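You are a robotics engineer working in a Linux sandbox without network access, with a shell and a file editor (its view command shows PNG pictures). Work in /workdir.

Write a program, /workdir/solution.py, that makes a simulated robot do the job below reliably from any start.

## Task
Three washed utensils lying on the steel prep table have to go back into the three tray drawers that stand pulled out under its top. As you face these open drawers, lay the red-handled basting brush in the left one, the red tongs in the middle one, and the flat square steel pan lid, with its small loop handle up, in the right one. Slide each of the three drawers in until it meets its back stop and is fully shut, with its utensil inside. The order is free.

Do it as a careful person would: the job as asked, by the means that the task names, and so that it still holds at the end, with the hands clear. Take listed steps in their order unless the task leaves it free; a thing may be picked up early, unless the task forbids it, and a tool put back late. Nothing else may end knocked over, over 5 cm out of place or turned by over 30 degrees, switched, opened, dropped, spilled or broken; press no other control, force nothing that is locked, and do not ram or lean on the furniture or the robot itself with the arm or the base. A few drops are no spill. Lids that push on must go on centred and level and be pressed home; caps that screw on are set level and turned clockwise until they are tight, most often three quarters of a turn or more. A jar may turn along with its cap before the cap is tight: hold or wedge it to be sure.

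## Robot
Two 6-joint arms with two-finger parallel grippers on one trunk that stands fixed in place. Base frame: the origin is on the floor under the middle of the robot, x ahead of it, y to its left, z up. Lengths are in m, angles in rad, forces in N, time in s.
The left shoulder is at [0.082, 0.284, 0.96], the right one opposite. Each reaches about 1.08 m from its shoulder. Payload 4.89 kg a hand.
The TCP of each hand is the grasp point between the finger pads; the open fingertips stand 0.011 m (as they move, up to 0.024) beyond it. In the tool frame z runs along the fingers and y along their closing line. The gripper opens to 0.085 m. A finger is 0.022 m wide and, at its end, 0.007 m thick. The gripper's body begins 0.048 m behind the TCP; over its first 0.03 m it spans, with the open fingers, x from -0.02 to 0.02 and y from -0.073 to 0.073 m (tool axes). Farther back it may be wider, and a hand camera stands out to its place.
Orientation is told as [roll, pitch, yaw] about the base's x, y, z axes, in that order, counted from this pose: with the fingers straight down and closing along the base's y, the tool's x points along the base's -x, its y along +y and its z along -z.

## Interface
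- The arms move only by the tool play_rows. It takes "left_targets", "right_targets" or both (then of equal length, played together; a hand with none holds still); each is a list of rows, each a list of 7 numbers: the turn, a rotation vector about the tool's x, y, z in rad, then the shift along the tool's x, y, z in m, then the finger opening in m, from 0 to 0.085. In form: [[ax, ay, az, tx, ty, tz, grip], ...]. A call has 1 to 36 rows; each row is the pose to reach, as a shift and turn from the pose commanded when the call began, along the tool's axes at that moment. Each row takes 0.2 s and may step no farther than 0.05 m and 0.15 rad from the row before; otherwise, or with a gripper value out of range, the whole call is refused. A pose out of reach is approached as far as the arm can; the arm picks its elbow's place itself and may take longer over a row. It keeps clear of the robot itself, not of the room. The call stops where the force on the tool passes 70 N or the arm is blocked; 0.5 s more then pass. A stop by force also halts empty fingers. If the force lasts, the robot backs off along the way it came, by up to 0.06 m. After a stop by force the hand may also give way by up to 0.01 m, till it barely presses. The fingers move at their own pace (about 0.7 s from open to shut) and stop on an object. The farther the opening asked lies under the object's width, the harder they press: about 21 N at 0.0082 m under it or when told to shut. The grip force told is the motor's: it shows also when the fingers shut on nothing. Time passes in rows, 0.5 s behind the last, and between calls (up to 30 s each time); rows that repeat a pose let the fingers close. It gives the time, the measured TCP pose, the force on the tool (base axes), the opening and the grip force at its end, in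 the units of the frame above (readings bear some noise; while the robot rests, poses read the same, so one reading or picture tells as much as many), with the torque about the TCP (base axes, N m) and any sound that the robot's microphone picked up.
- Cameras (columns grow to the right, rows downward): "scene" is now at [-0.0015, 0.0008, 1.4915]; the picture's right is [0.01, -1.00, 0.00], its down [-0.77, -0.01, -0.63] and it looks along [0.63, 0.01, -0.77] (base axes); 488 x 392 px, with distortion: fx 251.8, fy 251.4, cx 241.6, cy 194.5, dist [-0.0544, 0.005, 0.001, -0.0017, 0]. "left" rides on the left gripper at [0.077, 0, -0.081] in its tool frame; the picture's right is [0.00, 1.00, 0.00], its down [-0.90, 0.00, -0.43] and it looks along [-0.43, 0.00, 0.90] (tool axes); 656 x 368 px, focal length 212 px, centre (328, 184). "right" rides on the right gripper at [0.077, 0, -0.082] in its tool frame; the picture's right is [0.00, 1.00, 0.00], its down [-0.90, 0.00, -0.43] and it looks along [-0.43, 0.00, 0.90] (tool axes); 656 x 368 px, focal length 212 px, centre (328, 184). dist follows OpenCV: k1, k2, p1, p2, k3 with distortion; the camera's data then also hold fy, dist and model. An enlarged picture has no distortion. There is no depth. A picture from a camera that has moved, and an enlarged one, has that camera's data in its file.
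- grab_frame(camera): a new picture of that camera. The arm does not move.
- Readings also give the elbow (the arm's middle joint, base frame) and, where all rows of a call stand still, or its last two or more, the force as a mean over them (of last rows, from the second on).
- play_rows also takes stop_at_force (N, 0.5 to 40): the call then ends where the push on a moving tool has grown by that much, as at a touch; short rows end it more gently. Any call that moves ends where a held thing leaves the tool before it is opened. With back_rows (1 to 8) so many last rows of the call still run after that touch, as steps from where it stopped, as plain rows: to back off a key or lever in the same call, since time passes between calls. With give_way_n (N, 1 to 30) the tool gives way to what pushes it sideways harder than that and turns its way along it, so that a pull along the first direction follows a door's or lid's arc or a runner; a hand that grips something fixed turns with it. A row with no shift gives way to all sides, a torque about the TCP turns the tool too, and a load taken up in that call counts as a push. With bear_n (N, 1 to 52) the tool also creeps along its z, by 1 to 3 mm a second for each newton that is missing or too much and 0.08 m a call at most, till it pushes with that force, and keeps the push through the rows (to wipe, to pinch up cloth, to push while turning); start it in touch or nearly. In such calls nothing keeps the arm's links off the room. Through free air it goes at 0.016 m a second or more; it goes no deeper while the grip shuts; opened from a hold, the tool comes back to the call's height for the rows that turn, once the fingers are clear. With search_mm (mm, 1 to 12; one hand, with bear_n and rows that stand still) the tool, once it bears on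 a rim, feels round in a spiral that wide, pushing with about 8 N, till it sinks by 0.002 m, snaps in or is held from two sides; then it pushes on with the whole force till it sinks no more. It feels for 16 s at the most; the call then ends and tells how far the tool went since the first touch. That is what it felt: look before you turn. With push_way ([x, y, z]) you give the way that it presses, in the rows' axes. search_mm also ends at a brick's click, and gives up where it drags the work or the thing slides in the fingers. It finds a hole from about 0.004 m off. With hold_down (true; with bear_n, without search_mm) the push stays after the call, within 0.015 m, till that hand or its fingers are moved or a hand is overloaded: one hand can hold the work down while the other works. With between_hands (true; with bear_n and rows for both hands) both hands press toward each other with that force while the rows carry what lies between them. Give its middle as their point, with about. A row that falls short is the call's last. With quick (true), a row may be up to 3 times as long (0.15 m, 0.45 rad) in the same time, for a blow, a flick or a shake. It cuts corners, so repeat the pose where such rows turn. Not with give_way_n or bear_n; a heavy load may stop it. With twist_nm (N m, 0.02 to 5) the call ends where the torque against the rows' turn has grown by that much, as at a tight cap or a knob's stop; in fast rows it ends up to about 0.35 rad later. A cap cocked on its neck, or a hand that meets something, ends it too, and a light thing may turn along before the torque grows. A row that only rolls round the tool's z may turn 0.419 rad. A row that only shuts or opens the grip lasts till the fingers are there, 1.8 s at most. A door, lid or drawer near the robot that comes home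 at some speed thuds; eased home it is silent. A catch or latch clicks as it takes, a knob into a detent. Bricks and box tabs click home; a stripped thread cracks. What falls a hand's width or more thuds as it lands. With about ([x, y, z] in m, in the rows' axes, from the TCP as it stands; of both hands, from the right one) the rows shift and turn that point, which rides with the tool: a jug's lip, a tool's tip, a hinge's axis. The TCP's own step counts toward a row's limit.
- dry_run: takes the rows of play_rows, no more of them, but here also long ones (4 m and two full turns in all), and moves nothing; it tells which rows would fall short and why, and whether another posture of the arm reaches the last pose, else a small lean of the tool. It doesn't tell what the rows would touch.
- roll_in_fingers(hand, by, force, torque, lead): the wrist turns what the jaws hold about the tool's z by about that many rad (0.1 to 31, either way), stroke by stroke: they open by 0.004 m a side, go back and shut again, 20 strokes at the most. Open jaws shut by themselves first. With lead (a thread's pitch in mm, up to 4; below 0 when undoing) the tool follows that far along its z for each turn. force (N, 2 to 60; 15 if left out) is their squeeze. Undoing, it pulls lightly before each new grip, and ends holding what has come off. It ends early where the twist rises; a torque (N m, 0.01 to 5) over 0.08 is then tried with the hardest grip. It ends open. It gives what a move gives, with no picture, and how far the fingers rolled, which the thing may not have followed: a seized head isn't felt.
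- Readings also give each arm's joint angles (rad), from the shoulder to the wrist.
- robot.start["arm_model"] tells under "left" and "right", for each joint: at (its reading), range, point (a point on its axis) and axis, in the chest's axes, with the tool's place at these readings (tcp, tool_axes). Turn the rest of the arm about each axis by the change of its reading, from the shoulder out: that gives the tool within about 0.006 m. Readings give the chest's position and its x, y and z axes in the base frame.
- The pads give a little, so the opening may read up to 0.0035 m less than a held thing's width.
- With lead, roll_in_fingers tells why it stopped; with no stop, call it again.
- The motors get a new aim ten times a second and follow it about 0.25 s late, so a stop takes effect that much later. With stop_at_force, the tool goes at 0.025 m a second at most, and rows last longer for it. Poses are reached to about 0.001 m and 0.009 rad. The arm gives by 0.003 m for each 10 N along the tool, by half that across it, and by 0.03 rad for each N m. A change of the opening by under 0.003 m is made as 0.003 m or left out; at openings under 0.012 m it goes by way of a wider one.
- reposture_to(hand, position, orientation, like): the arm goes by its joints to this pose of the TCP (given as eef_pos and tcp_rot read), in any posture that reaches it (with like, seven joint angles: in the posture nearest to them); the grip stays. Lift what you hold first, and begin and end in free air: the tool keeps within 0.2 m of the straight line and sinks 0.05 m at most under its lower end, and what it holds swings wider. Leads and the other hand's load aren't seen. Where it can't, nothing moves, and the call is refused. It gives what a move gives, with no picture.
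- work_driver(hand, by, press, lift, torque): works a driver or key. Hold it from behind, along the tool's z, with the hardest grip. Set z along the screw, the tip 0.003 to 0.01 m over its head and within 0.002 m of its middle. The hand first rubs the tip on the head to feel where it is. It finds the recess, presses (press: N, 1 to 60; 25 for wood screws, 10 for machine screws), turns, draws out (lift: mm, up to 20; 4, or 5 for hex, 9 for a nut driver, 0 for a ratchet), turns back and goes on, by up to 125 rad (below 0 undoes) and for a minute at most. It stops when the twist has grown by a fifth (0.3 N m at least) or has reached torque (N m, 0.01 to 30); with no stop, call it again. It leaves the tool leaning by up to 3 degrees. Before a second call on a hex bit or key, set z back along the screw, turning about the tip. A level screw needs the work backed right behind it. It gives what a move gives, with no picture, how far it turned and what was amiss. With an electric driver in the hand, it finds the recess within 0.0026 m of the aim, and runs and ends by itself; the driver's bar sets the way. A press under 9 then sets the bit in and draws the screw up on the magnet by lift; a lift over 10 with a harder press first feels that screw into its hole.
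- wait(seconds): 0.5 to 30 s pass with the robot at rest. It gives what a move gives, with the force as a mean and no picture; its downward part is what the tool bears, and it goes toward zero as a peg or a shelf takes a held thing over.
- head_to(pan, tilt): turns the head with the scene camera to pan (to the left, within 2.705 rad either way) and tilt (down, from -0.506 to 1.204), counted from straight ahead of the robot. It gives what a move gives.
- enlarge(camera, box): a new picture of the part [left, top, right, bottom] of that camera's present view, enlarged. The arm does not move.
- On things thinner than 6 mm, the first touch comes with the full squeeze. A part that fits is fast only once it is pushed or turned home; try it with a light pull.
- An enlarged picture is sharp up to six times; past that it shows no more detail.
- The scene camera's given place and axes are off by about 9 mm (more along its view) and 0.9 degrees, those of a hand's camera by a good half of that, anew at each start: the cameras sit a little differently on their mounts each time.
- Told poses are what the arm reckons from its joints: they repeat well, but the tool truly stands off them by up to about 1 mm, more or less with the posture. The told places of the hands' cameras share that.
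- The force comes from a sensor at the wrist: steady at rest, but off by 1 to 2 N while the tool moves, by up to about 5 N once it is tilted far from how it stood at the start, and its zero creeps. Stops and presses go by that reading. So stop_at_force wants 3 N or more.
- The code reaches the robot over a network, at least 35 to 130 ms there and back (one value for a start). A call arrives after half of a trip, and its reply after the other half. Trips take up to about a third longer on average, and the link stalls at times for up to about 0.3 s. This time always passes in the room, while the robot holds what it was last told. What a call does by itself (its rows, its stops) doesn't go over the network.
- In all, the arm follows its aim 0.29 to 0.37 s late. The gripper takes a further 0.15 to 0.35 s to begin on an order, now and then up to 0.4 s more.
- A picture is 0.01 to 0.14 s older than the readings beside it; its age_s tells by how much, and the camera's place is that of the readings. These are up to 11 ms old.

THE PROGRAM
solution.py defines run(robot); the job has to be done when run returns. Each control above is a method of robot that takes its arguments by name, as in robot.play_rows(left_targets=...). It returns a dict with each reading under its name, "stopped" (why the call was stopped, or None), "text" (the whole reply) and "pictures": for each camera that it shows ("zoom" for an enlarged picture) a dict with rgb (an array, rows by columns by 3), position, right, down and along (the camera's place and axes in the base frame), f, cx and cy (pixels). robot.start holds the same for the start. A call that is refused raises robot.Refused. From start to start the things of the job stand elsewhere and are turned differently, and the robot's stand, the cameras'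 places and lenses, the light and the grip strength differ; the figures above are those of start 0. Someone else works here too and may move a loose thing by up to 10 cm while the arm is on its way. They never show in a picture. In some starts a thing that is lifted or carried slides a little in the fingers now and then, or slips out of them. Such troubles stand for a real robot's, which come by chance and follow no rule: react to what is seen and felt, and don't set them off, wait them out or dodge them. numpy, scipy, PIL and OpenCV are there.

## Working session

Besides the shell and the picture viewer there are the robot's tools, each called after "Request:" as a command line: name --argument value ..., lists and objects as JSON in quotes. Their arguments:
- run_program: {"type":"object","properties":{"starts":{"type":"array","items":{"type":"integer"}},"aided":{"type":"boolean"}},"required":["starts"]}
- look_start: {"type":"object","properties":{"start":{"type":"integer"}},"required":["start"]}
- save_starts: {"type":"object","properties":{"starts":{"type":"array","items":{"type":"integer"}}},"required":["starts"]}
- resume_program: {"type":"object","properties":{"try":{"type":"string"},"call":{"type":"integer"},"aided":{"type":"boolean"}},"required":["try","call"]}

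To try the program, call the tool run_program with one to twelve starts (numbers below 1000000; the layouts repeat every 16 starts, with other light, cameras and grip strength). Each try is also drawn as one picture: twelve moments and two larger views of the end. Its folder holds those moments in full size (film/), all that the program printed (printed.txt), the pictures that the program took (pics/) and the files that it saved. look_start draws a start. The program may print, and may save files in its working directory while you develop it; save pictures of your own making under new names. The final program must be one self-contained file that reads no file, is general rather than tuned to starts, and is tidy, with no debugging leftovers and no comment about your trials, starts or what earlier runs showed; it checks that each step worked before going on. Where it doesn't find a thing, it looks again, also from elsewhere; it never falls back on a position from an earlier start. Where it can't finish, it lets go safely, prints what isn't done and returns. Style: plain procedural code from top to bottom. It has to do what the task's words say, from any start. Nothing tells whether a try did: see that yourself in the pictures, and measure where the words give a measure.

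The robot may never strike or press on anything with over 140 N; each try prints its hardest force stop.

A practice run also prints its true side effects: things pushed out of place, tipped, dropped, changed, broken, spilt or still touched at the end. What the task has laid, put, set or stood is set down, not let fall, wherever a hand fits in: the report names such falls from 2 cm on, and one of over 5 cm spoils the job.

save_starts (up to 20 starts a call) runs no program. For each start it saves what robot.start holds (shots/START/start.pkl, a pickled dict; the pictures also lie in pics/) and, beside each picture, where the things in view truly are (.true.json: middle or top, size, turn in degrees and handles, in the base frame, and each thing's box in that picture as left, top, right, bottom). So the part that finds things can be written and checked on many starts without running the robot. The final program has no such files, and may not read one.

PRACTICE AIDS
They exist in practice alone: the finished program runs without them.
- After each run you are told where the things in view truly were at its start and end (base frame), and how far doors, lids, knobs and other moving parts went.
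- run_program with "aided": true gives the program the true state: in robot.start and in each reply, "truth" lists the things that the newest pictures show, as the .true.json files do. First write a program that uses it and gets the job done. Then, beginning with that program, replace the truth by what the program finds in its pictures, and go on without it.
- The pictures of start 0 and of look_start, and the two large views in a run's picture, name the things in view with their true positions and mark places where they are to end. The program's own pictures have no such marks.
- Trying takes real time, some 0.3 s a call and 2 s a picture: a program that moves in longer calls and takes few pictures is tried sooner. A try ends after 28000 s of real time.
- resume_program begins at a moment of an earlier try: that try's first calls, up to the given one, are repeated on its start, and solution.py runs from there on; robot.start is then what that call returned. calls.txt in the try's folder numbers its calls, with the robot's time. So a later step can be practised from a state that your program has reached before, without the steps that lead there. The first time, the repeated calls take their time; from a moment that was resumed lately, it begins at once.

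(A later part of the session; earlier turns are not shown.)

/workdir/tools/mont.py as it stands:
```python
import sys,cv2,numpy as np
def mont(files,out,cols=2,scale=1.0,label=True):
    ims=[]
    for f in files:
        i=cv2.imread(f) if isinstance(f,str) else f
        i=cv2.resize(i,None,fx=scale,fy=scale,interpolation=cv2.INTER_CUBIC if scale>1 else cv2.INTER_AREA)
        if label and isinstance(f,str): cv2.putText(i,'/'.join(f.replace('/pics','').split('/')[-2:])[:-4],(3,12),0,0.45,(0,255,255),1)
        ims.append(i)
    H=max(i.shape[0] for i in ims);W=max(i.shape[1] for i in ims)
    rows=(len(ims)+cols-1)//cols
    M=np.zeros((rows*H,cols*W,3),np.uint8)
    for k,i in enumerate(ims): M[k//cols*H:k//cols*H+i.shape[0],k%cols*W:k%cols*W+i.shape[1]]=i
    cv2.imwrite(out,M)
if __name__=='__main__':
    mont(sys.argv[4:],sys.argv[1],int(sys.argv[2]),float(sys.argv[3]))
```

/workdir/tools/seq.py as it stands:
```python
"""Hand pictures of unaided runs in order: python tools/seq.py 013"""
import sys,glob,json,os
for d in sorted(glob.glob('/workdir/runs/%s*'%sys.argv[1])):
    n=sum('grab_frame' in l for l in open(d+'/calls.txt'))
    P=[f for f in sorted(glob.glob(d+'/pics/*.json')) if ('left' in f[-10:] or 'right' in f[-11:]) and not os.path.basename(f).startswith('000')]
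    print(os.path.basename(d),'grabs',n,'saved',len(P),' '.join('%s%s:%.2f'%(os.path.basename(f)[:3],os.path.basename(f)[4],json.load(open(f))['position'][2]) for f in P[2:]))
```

Request:
run_program --starts '[49,50,51,52,53,54,55,56]'

```text
start 49: the program ran to its end; ended at 315 s after 120 calls; force stops 0; side effects: none; picture: runs/014_start49/film.png
truly, at the start (base frame, m): basting brush middle [0.958, 0.382, 0.887], turned 162.0 degrees; tool drawer tray top [0.8, 0.435, 0.719], turned -90.0 degrees; tool drawer middle [0.704, 0.435, 0.753], slid to 0.3 (shut 0.0, open 0.368); tongs middle [0.985, 0.514, 0.895], turned 0.0 degrees; scoop drawer tray top [0.8, -0.022, 0.719], turned -90.0 degrees; scoop drawer middle [0.704, -0.022, 0.753], slid to 0.3 (shut 0.0, open 0.368); sixth-size pan lid middle [0.946, -0.574, 0.898], turned 24.0 degrees; lid drawer tray top [0.8, -0.479, 0.719], turned -90.0 degrees; lid drawer middle [0.704, -0.479, 0.753], slid to 0.3 (shut 0.0, open 0.368); spinner crank middle [0.885, -0.213, 1.114], turned to -0.0 degrees (shut 0.0, open 360.0)
truly, at the end (base frame, m): tool drawer middle [1.004, 0.435, 0.753], slid to -0.0 (shut 0.0, open 0.368); tongs middle [1.046, -0.026, 0.734], turned 10.0 degrees; scoop drawer middle [1.004, -0.022, 0.753], slid to -0.0 (shut 0.0, open 0.368); sixth-size pan lid middle [1.008, -0.477, 0.737], turned 90.0 degrees; lid drawer middle [1.004, -0.479, 0.753], slid to -0.0 (shut 0.0, open 0.368)
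truly, parts that move: tool drawer slides from 0 (shut) to 368 (open) mm: 300 at the start, -0 to 300 on the way, -0 at the end; scoop drawer slides from 0 (shut) to 368 (open) mm: 300 at the start, -0 to 300 on the way, -0 at the end; lid drawer slides from 0 (shut) to 368 (open) mm: 300 at the start, -0 to 300 on the way, -0 at the end; spinner crank turns from 0 (shut) to 360 (open) degrees: -0 at the start, -0 to -0 on the way, -0 at the end; microwave power dial turns from 0 (shut) to 180 (open) degrees: 180 at the start, 180 to 180 on the way, 180 at the end; microwave timer dial turns from 0 (shut) to 300 (open) degrees: 0 at the start, 0 to 0 on the way, 0 at the end; microwave door turns from 0 (shut) to 100 (open) degrees: 0 at the start, 0 to 0 on the way, 0 at the end; microwave turntable turns from 0 (shut) to 90 (open) degrees: 0 at the start, 0 to 0 on the way, 0 at the end
The utensils are in their drawers, and these are shut.

start 50: the program ran to its end; ended at 310 s after 119 calls; force stops 0; side effects: none; picture: runs/014_start50/film.png
truly, at the start (base frame, m): basting brush middle [0.904, 0.124, 0.887], turned -9.0 degrees; tool drawer tray top [0.8, 0.235, 0.719], turned -90.0 degrees; tool drawer middle [0.704, 0.235, 0.753], slid to 0.3 (shut 0.0, open 0.368); tongs middle [0.998, 0.311, 0.895], turned -164.0 degrees; scoop drawer tray top [0.8, -0.222, 0.719], turned -90.0 degrees; scoop drawer middle [0.704, -0.222, 0.753], slid to 0.3 (shut 0.0, open 0.368); sixth-size pan lid middle [0.919, -0.71, 0.898], turned 176.0 degrees; lid drawer tray top [0.8, -0.679, 0.719], turned -90.0 degrees; lid drawer middle [0.704, -0.679, 0.753], slid to 0.3 (shut 0.0, open 0.368); spinner crank middle [0.885, -0.413, 1.114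], turned to -0.0 degrees (shut 0.0, open 360.0)
truly, at the end (base frame, m): tool drawer middle [1.004, 0.235, 0.753], slid to -0.0 (shut 0.0, open 0.368); tongs middle [1.029, -0.211, 0.734], turned 160.0 degrees; scoop drawer middle [1.004, -0.222, 0.753], slid to -0.0 (shut 0.0, open 0.368); sixth-size pan lid middle [1.035, -0.679, 0.737], turned -179.0 degrees; lid drawer middle [1.004, -0.679, 0.753], slid to -0.0 (shut 0.0, open 0.368)
truly, parts that move: tool drawer slides from 0 (shut) to 368 (open) mm: 300 at the start, -0 to 300 on the way, -0 at the end; scoop drawer slides from 0 (shut) to 368 (open) mm: 300 at the start, -0 to 300 on the way, -0 at the end; lid drawer slides from 0 (shut) to 368 (open) mm: 300 at the start, -0 to 300 on the way, -0 at the end; spinner crank turns from 0 (shut) to 360 (open) degrees: -0 at the start, -0 to -0 on the way, -0 at the end; microwave power dial turns from 0 (shut) to 180 (open) degrees: 180 at the start, 180 to 180 on the way, 180 at the end; microwave timer dial turns from 0 (shut) to 300 (open) degrees: 0 at the start, 0 to 0 on the way, 0 at the end; microwave door turns from 0 (shut) to 100 (open) degrees: 0 at the start, 0 to 0 on the way, -0 at the end; microwave turntable turns from 0 (shut) to 90 (open) degrees: 0 at the start, 0 to 0 on the way, 0 at the end
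The utensils are in their drawers, and these are shut.

start 51: the program ran to its end; ended at 314 s after 123 calls; force stops 0; side effects: none; picture: runs/014_start51/film.png
truly, at the start (base frame, m): basting brush middle [0.978, 0.368, 0.887], turned -21.0 degrees; tool drawer tray top [0.85, 0.385, 0.719], turned -90.0 degrees; tool drawer middle [0.754, 0.385, 0.753], slid to 0.3 (shut 0.0, open 0.368); tongs middle [1.044, 0.557, 0.895], turned -138.0 degrees; scoop drawer tray top [0.85, -0.072, 0.719], turned -90.0 degrees; scoop drawer middle [0.754, -0.072, 0.753], slid to 0.3 (shut 0.0, open 0.368); sixth-size pan lid middle [1.032, -0.463, 0.898], turned -66.0 degrees; lid drawer tray top [0.85, -0.529, 0.719], turned -90.0 degrees; lid drawer middle [0.754, -0.529, 0.753], slid to 0.3 (shut 0.0, open 0.368); spinner crank middle [0.935, -0.263, 1.114], turned to -0.0 degrees (shut 0.0, open 360.0)
truly, at the end (base frame, m): tool drawer middle [1.054, 0.385, 0.753], slid to -0.0 (shut 0.0, open 0.368); tongs middle [1.1, -0.084, 0.734], turned 179.0 degrees; scoop drawer middle [1.054, -0.072, 0.753], slid to -0.0 (shut 0.0, open 0.368); sixth-size pan lid middle [1.058, -0.533, 0.737], turned -90.0 degrees; lid drawer middle [1.054, -0.529, 0.753], slid to -0.0 (shut 0.0, open 0.368)
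truly, parts that move: tool drawer slides from 0 (shut) to 368 (open) mm: 300 at the start, -0 to 300 on the way, -0 at the end; scoop drawer slides from 0 (shut) to 368 (open) mm: 300 at the start, -0 to 300 on the way, -0 at the end; lid drawer slides from 0 (shut) to 368 (open) mm: 300 at the start, -0 to 300 on the way, -0 at the end; spinner crank turns from 0 (shut) to 360 (open) degrees: -0 at the start, -0 to -0 on the way, -0 at the end; microwave power dial turns from 0 (shut) to 180 (open) degrees: 180 at the start, 180 to 180 on the way, 180 at the end; microwave timer dial turns from 0 (shut) to 300 (open) degrees: 0 at the start, 0 to 0 on the way, 0 at the end; microwave door turns from 0 (shut) to 100 (open) degrees: 0 at the start, 0 to 0 on the way, 0 at the end; microwave turntable turns from 0 (shut) to 90 (open) degrees: 0 at the start, 0 to 0 on the way, 0 at the end
The utensils are in their drawers, and these are shut.

start 52: the program ran to its end; ended at 295 s after 114 calls; force stops 0; side effects: none; picture: runs/014_start52/film.png
truly, at the start (base frame, m): basting brush middle [1.003, 0.454, 0.887], turned 3.0 degrees; tool drawer tray top [0.9, 0.535, 0.719], turned -90.0 degrees; tool drawer middle [0.804, 0.535, 0.753], slid to 0.3 (shut 0.0, open 0.368); tongs middle [1.044, 0.63, 0.895], turned 18.0 degrees; scoop drawer tray top [0.9, 0.078, 0.719], turned -90.0 degrees; scoop drawer middle [0.804, 0.078, 0.753], slid to 0.3 (shut 0.0, open 0.368); sixth-size pan lid middle [1.071, -0.447, 0.898], turned -92.0 degrees; lid drawer tray top [0.9, -0.379, 0.719], turned -90.0 degrees; lid drawer middle [0.804, -0.379, 0.753], slid to 0.3 (shut 0.0, open 0.368)
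truly, at the end (base frame, m): basting brush middle [1.152, 0.496, 0.726], turned 0.0 degrees; tool drawer middle [1.104, 0.535, 0.753], slid to -0.0 (shut 0.0, open 0.368); tongs middle [1.176, 0.074, 0.734], turned -1.0 degrees; scoop drawer middle [1.104, 0.078, 0.753], slid to -0.0 (shut 0.0, open 0.368); sixth-size pan lid middle [1.124, -0.382, 0.737], turned -89.0 degrees; lid drawer middle [1.104, -0.379, 0.753], slid to -0.0 (shut 0.0, open 0.368)
truly, parts that move: tool drawer slides from 0 (shut) to 368 (open) mm: 300 at the start, -0 to 300 on the way, -0 at the end; scoop drawer slides from 0 (shut) to 368 (open) mm: 300 at the start, -0 to 300 on the way, -0 at the end; lid drawer slides from 0 (shut) to 368 (open) mm: 300 at the start, -0 to 300 on the way, -0 at the end; microwave power dial turns from 0 (shut) to 180 (open) degrees: 180 at the start, 180 to 180 on the way, 180 at the end; spinner crank turns from 0 (shut) to 360 (open) degrees: -0 at the start, -0 to -0 on the way, -0 at the end; microwave timer dial turns from 0 (shut) to 300 (open) degrees: 0 at the start, 0 to 0 on the way, 0 at the end; microwave door turns from 0 (shut) to 100 (open) degrees: 0 at the start, 0 to 0 on the way, 0 at the end; spinner basket turns from 0 (shut) to 360 (open) degrees: -0 at the start, -0 to -0 on the way, -0 at the end
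The utensils are in their drawers, and these are shut.

start 53: the program ran to its end; ended at 318 s after 123 calls; force stops 0; side effects: none; picture: runs/014_start53/film.png
truly, at the start (base frame, m): basting brush middle [0.955, 0.338, 0.887], turned -5.0 degrees; tool drawer tray top [0.85, 0.385, 0.719], turned -90.0 degrees; tool drawer middle [0.754, 0.385, 0.753], slid to 0.3 (shut 0.0, open 0.368); tongs middle [1.035, 0.464, 0.895], turned 0.0 degrees; scoop drawer tray top [0.85, -0.072, 0.719], turned -90.0 degrees; scoop drawer middle [0.754, -0.072, 0.753], slid to 0.3 (shut 0.0, open 0.368); sixth-size pan lid middle [1.0, -0.528, 0.898], turned 52.0 degrees; lid drawer tray top [0.85, -0.529, 0.719], turned -90.0 degrees; lid drawer middle [0.754, -0.529, 0.753], slid to 0.3 (shut 0.0, open 0.368); spinner crank middle [0.935, -0.263, 1.114], turned to -0.0 degrees (shut 0.0, open 360.0)
truly, at the end (base frame, m): tool drawer middle [1.054, 0.385, 0.753], slid to -0.0 (shut 0.0, open 0.368); tongs middle [1.097, -0.071, 0.734], turned 10.0 degrees; scoop drawer middle [1.054, -0.072, 0.753], slid to -0.0 (shut 0.0, open 0.368); sixth-size pan lid middle [1.059, -0.52, 0.737], turned 90.0 degrees; lid drawer middle [1.054, -0.529, 0.753], slid to -0.0 (shut 0.0, open 0.368)
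truly, parts that move: tool drawer slides from 0 (shut) to 368 (open) mm: 300 at the start, -0 to 300 on the way, -0 at the end; scoop drawer slides from 0 (shut) to 368 (open) mm: 300 at the start, -0 to 300 on the way, -0 at the end; lid drawer slides from 0 (shut) to 368 (open) mm: 300 at the start, -0 to 300 on the way, -0 at the end; spinner crank turns from 0 (shut) to 360 (open) degrees: -0 at the start, -0 to -0 on the way, -0 at the end; microwave power dial turns from 0 (shut) to 180 (open) degrees: 180 at the start, 180 to 180 on the way, 180 at the end; microwave timer dial turns from 0 (shut) to 300 (open) degrees: 0 at the start, 0 to 0 on the way, 0 at the end; microwave door turns from 0 (shut) to 100 (open) degrees: 0 at the start, 0 to 0 on the way, 0 at the end; microwave turntable turns from 0 (shut) to 90 (open) degrees: 0 at the start, 0 to 0 on the way, 0 at the end
The utensils are in their drawers, and these are shut.

start 54: the program ran to its end; ended at 295 s after 115 calls; force stops 0; side effects: none; picture: runs/014_start54/film.png
truly, at the start (base frame, m): basting brush middle [0.955, 0.489, 0.887], turned 0.0 degrees; tool drawer tray top [0.85, 0.486, 0.719], turned -90.0 degrees; tool drawer middle [0.754, 0.485, 0.753], slid to 0.3 (shut 0.0, open 0.368); tongs middle [1.051, 0.616, 0.895], turned -150.0 degrees; scoop drawer tray top [0.85, 0.029, 0.719], turned -90.0 degrees; scoop drawer middle [0.754, 0.028, 0.753], slid to 0.3 (shut 0.0, open 0.368); sixth-size pan lid middle [0.976, -0.534, 0.898], turned -108.0 degrees; lid drawer tray top [0.85, -0.428, 0.719], turned -90.0 degrees; lid drawer middle [0.754, -0.429, 0.753], slid to 0.3 (shut 0.0, open 0.368); spinner crank middle [0.935, -0.163, 1.114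], turned to -0.0 degrees (shut 0.0, open 360.0)
truly, at the end (base frame, m): basting brush middle [1.086, 0.428, 0.726], turned 10.0 degrees; tool drawer middle [1.054, 0.485, 0.753], slid to -0.0 (shut 0.0, open 0.368); tongs middle [1.087, 0.013, 0.734], turned -162.0 degrees; scoop drawer middle [1.054, 0.028, 0.753], slid to -0.0 (shut 0.0, open 0.368); sixth-size pan lid middle [1.062, -0.422, 0.737], turned -90.0 degrees; lid drawer middle [1.054, -0.429, 0.753], slid to -0.0 (shut 0.0, open 0.368)
truly, parts that move: tool drawer slides from 0 (shut) to 368 (open) mm: 300 at the start, -0 to 300 on the way, -0 at the end; scoop drawer slides from 0 (shut) to 368 (open) mm: 300 at the start, -0 to 300 on the way, -0 at the end; lid drawer slides from 0 (shut) to 368 (open) mm: 300 at the start, -0 to 300 on the way, -0 at the end; spinner crank turns from 0 (shut) to 360 (open) degrees: -0 at the start, -0 to -0 on the way, -0 at the end; microwave timer dial turns from 0 (shut) to 300 (open) degrees: 0 at the start, 0 to 0 on the way, 0 at the end; microwave power dial turns from 0 (shut) to 180 (open) degrees: 180 at the start, 180 to 180 on the way, 180 at the end; microwave door turns from 0 (shut) to 100 (open) degrees: 0 at the start, 0 to 0 on the way, 0 at the end; microwave turntable turns from 0 (shut) to 90 (open) degrees: 0 at the start, 0 to 0 on the way, 0 at the end
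The utensils are in their drawers, and these are shut.

start 55: the program ran to its end; ended at 334 s after 123 calls; force stops 0; side effects: none; picture: runs/014_start55/film.png
truly, at the start (base frame, m): basting brush middle [1.075, 0.376, 0.887], turned 176.0 degrees; tool drawer tray top [0.9, 0.435, 0.719], turned -90.0 degrees; tool drawer middle [0.804, 0.435, 0.753], slid to 0.3 (shut 0.0, open 0.368); tongs middle [1.08, 0.586, 0.895], turned 31.0 degrees; scoop drawer tray top [0.9, -0.022, 0.719], turned -90.0 degrees; scoop drawer middle [0.804, -0.022, 0.753], slid to 0.3 (shut 0.0, open 0.368); sixth-size pan lid middle [1.041, -0.564, 0.898], turned 53.0 degrees; lid drawer tray top [0.9, -0.479, 0.719], turned -90.0 degrees; lid drawer middle [0.804, -0.479, 0.753], slid to 0.3 (shut 0.0, open 0.368); spinner crank middle [0.985, -0.213, 1.114], turned to -0.0 degrees (shut 0.0, open 360.0)
truly, at the end (base frame, m): tool drawer middle [1.104, 0.435, 0.753], slid to -0.0 (shut 0.0, open 0.368); tongs middle [1.154, -0.011, 0.734], turned -1.0 degrees; scoop drawer middle [1.104, -0.022, 0.753], slid to -0.0 (shut 0.0, open 0.368); sixth-size pan lid middle [1.115, -0.477, 0.737], turned 90.0 degrees; lid drawer middle [1.104, -0.479, 0.753], slid to -0.0 (shut 0.0, open 0.368)
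truly, parts that move: tool drawer slides from 0 (shut) to 368 (open) mm: 300 at the start, -0 to 300 on the way, -0 at the end; scoop drawer slides from 0 (shut) to 368 (open) mm: 300 at the start, -0 to 300 on the way, -0 at the end; lid drawer slides from 0 (shut) to 368 (open) mm: 300 at the start, -0 to 300 on the way, -0 at the end; spinner crank turns from 0 (shut) to 360 (open) degrees: -0 at the start, -0 to -0 on the way, -0 at the end; microwave timer dial turns from 0 (shut) to 300 (open) degrees: 0 at the start, 0 to 0 on the way, 0 at the end; microwave power dial turns from 0 (shut) to 180 (open) degrees: 180 at the start, 180 to 180 on the way, 180 at the end; microwave door turns from 0 (shut) to 100 (open) degrees: 0 at the start, 0 to 0 on the way, 0 at the end; microwave turntable turns from 0 (shut) to 90 (open) degrees: 0 at the start, 0 to 0 on the way, 0 at the end
The utensils are in their drawers, and these are shut.

start 56: the program ran to its end; ended at 305 s after 117 calls; force stops 0; side effects: none; picture: runs/014_start56/film.png
truly, at the start (base frame, m): basting brush middle [0.805, 0.439, 0.887], turned 0.0 degrees; tool drawer tray top [0.7, 0.435, 0.719], turned -90.0 degrees; tool drawer middle [0.604, 0.435, 0.753], slid to 0.3 (shut 0.0, open 0.368); tongs middle [0.856, 0.583, 0.895], turned -20.0 degrees; scoop drawer tray top [0.7, -0.022, 0.719], turned -90.0 degrees; scoop drawer middle [0.604, -0.022, 0.753], slid to 0.3 (shut 0.0, open 0.368); sixth-size pan lid middle [0.815, -0.509, 0.898], turned -80.0 degrees; lid drawer tray top [0.7, -0.479, 0.719], turned -90.0 degrees; lid drawer middle [0.604, -0.479, 0.753], slid to 0.3 (shut 0.0, open 0.368); spinner crank middle [0.785, -0.213, 1.114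], turned to -0.0 degrees (shut 0.0, open 360.0); salad spinner middle [0.862, -0.17, 0.985], turned -90.0 degrees; mug middle [0.83, 0.234, 0.926], turned -90.0 degrees; spinner basket middle [0.87, -0.17, 0.936], turned to -0.0 degrees (shut 0.0, open 360.0); wet radish middle [0.788, 0.074, 0.893], turned -90.0 degrees; wet radish middle [0.787, 0.031, 0.893], turned -89.0 degrees; scraper middle [0.69, 0.285, 0.729], turned 0.0 degrees
truly, at the end (base frame, m): basting brush middle [0.928, 0.372, 0.726], turned 10.0 degrees; tool drawer middle [0.904, 0.435, 0.753], slid to -0.0 (shut 0.0, open 0.368); tongs middle [0.944, -0.025, 0.734], turned 19.0 degrees; scoop drawer middle [0.904, -0.022, 0.753], slid to -0.0 (shut 0.0, open 0.368); sixth-size pan lid middle [0.911, -0.485, 0.737], turned -90.0 degrees; lid drawer middle [0.904, -0.479, 0.753], slid to -0.0 (shut 0.0, open 0.368)
truly, parts that move: tool drawer slides from 0 (shut) to 368 (open) mm: 300 at the start, 0 to 300 on the way, -0 at the end; scoop drawer slides from 0 (shut) to 368 (open) mm: 300 at the start, -0 to 300 on the way, -0 at the end; lid drawer slides from 0 (shut) to 368 (open) mm: 300 at the start, -0 to 300 on the way, -0 at the end; spinner crank turns from 0 (shut) to 360 (open) degrees: -0 at the start, -0 to -0 on the way, -0 at the end; spinner basket turns from 0 (shut) to 360 (open) degrees: -0 at the start, -0 to -0 on the way, -0 at the end; microwave power dial turns from 0 (shut) to 180 (open) degrees: 180 at the start, 180 to 180 on the way, 180 at the end; microwave timer dial turns from 0 (shut) to 300 (open) degrees: 0 at the start, 0 to 0 on the way, 0 at the end; microwave door turns from 0 (shut) to 100 (open) degrees: 0 at the start, 0 to 0 on the way,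 0 at the end
The utensils are in their drawers, and these are shut.
```

```bash
cd /workdir; python tools/seq.py 014; python - <<'E'
import glob,json,os,sys
sys.path.insert(0,'tools')
from mont import mont
F=[]
for s in range(47,57):
    d=glob.glob('/workdir/runs/01[34]_start%d'%s)[0]
    P=[f[:-5]+'.png' for f in sorted(glob.glob(d+'/pics/*.json')) if ('left' in f[-10:] or 'right' in f[-11:]) and not os.path.basename(f).startswith('000')][2:]
    F+=[P[2],P[-4],P[-1]]
mont(F,'views/u3.png',6,0.48)
E
md5sum solution.py runs/014_start56/solution.py runs/013_start41/solution.py
```

```text
014_start49 grabs 12 saved 11 017l:1.10 021l:1.02 039l:1.07 042l:1.08 046l:1.00 065r:1.07 068r:1.10 071r:1.03 088r:1.07
014_start50 grabs 12 saved 11 016l:1.11 020l:1.03 039l:1.07 042l:1.08 046l:1.00 065r:1.07 068r:1.10 071r:1.02 088r:1.07
014_start51 grabs 12 saved 11 017l:1.09 021l:1.01 039l:1.07 042l:1.03 046l:0.96 065r:1.07 068r:1.10 071r:1.02 088r:1.07
014_start52 grabs 12 saved 11 017l:1.08 021l:1.01 039l:1.07 042l:1.06 046l:0.98 065l:1.06 069r:1.10 073r:1.03 090r:1.07
014_start53 grabs 12 saved 11 017l:1.10 021l:1.01 040l:1.07 043l:1.08 047l:1.01 066r:1.07 069r:1.09 073r:1.02 089r:1.07
014_start54 grabs 12 saved 11 017l:1.08 021l:1.00 040l:1.07 043l:1.03 047l:0.96 066l:1.07 070r:1.11 074r:1.02 090r:1.07
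014_start55 grabs 12 saved 11 017l:1.06 021l:0.98 040l:1.07 044l:1.12 048l:1.05 070r:1.06 072r:1.09 076r:1.02 092r:1.07
014_start56 grabs 12 saved 11 017l:1.11 021l:1.03 039l:1.07 042l:1.11 046l:1.03 065r:1.07 068r:1.12 071r:1.04 088r:1.07
fcfd2012c2a5eff72494701690e986e5  solution.py
fcfd2012c2a5eff72494701690e986e5  runs/014_start56/solution.py
fcfd2012c2a5eff72494701690e986e5  runs/013_start41/solution.py
```

View /workdir/views/u3.png

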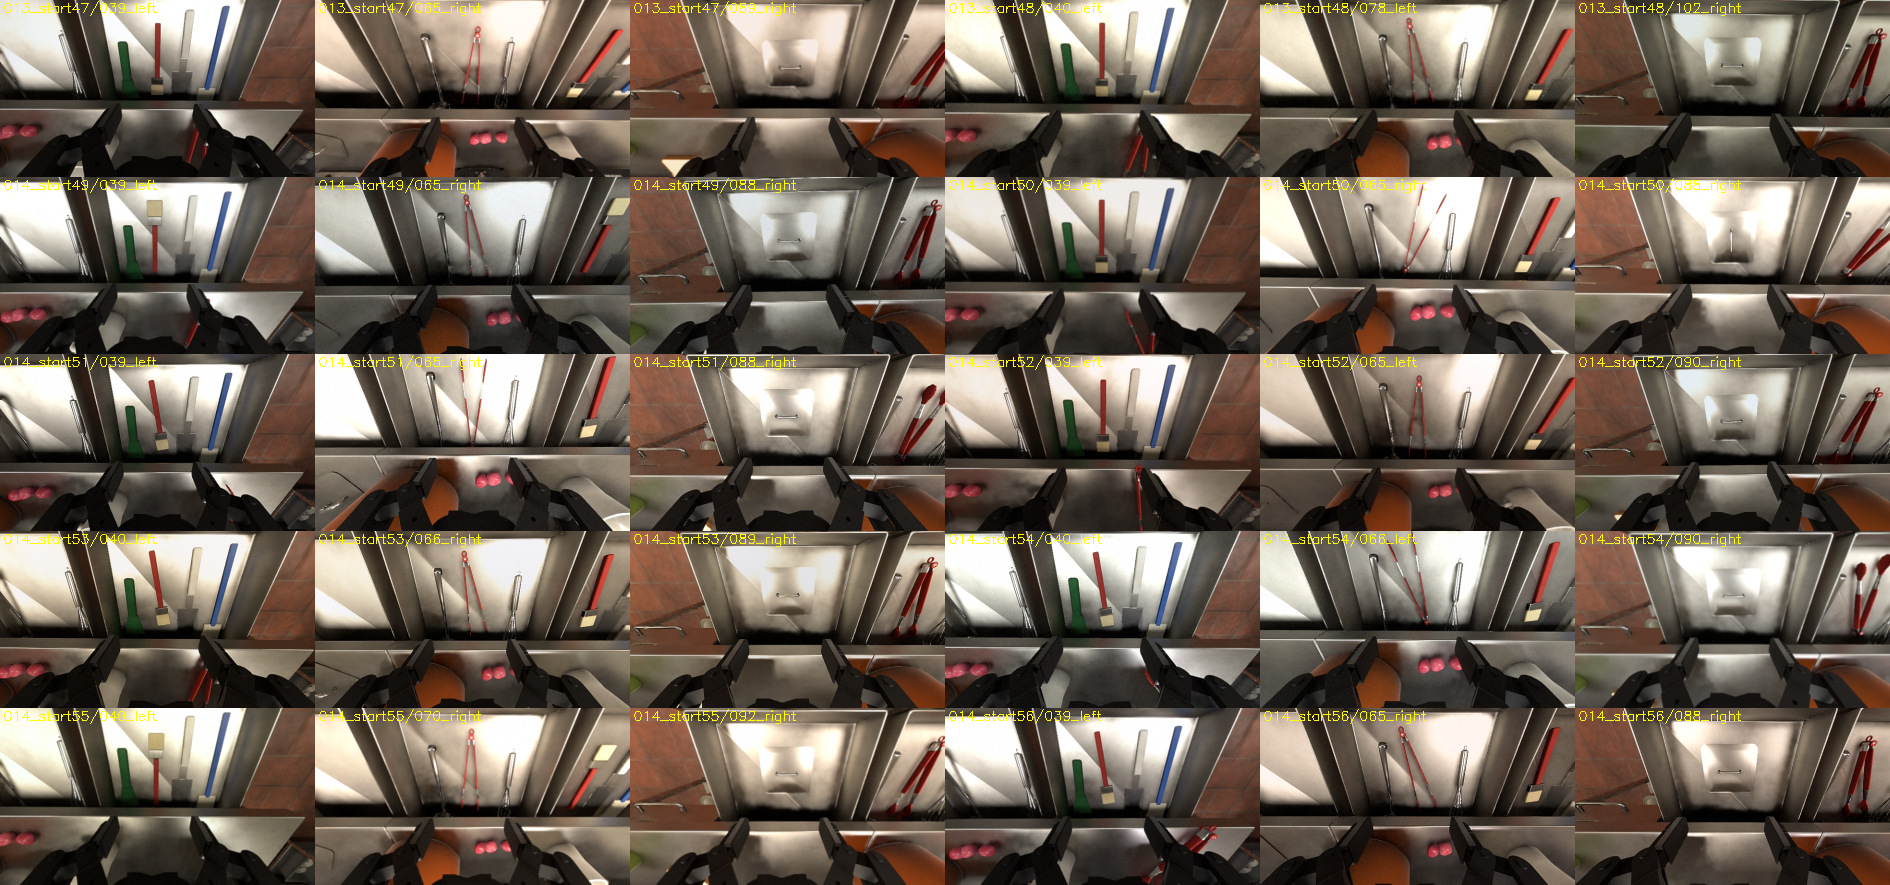

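View /workdir/runs/014_start55/film.png

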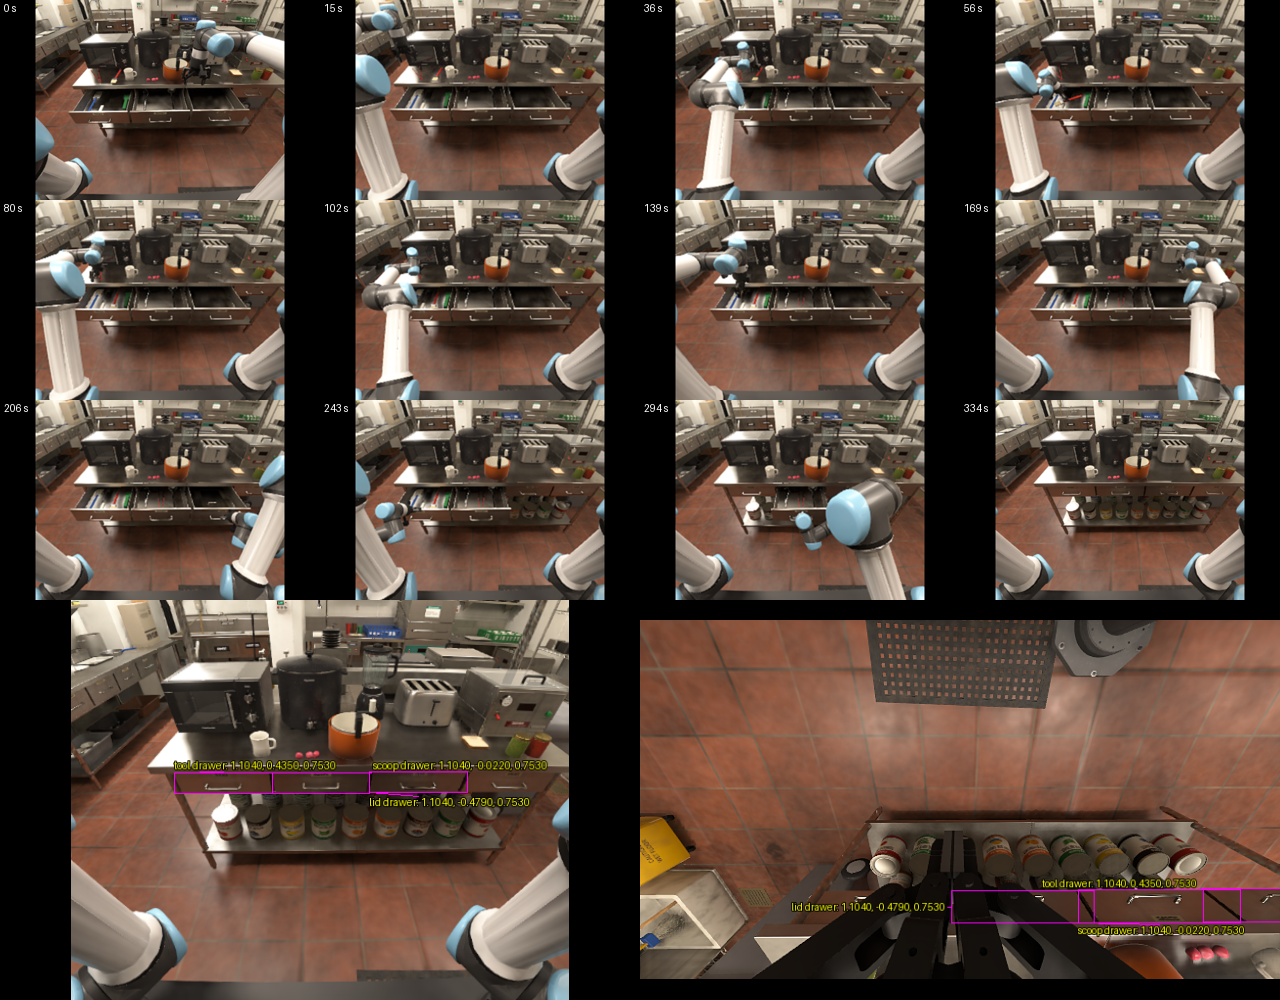

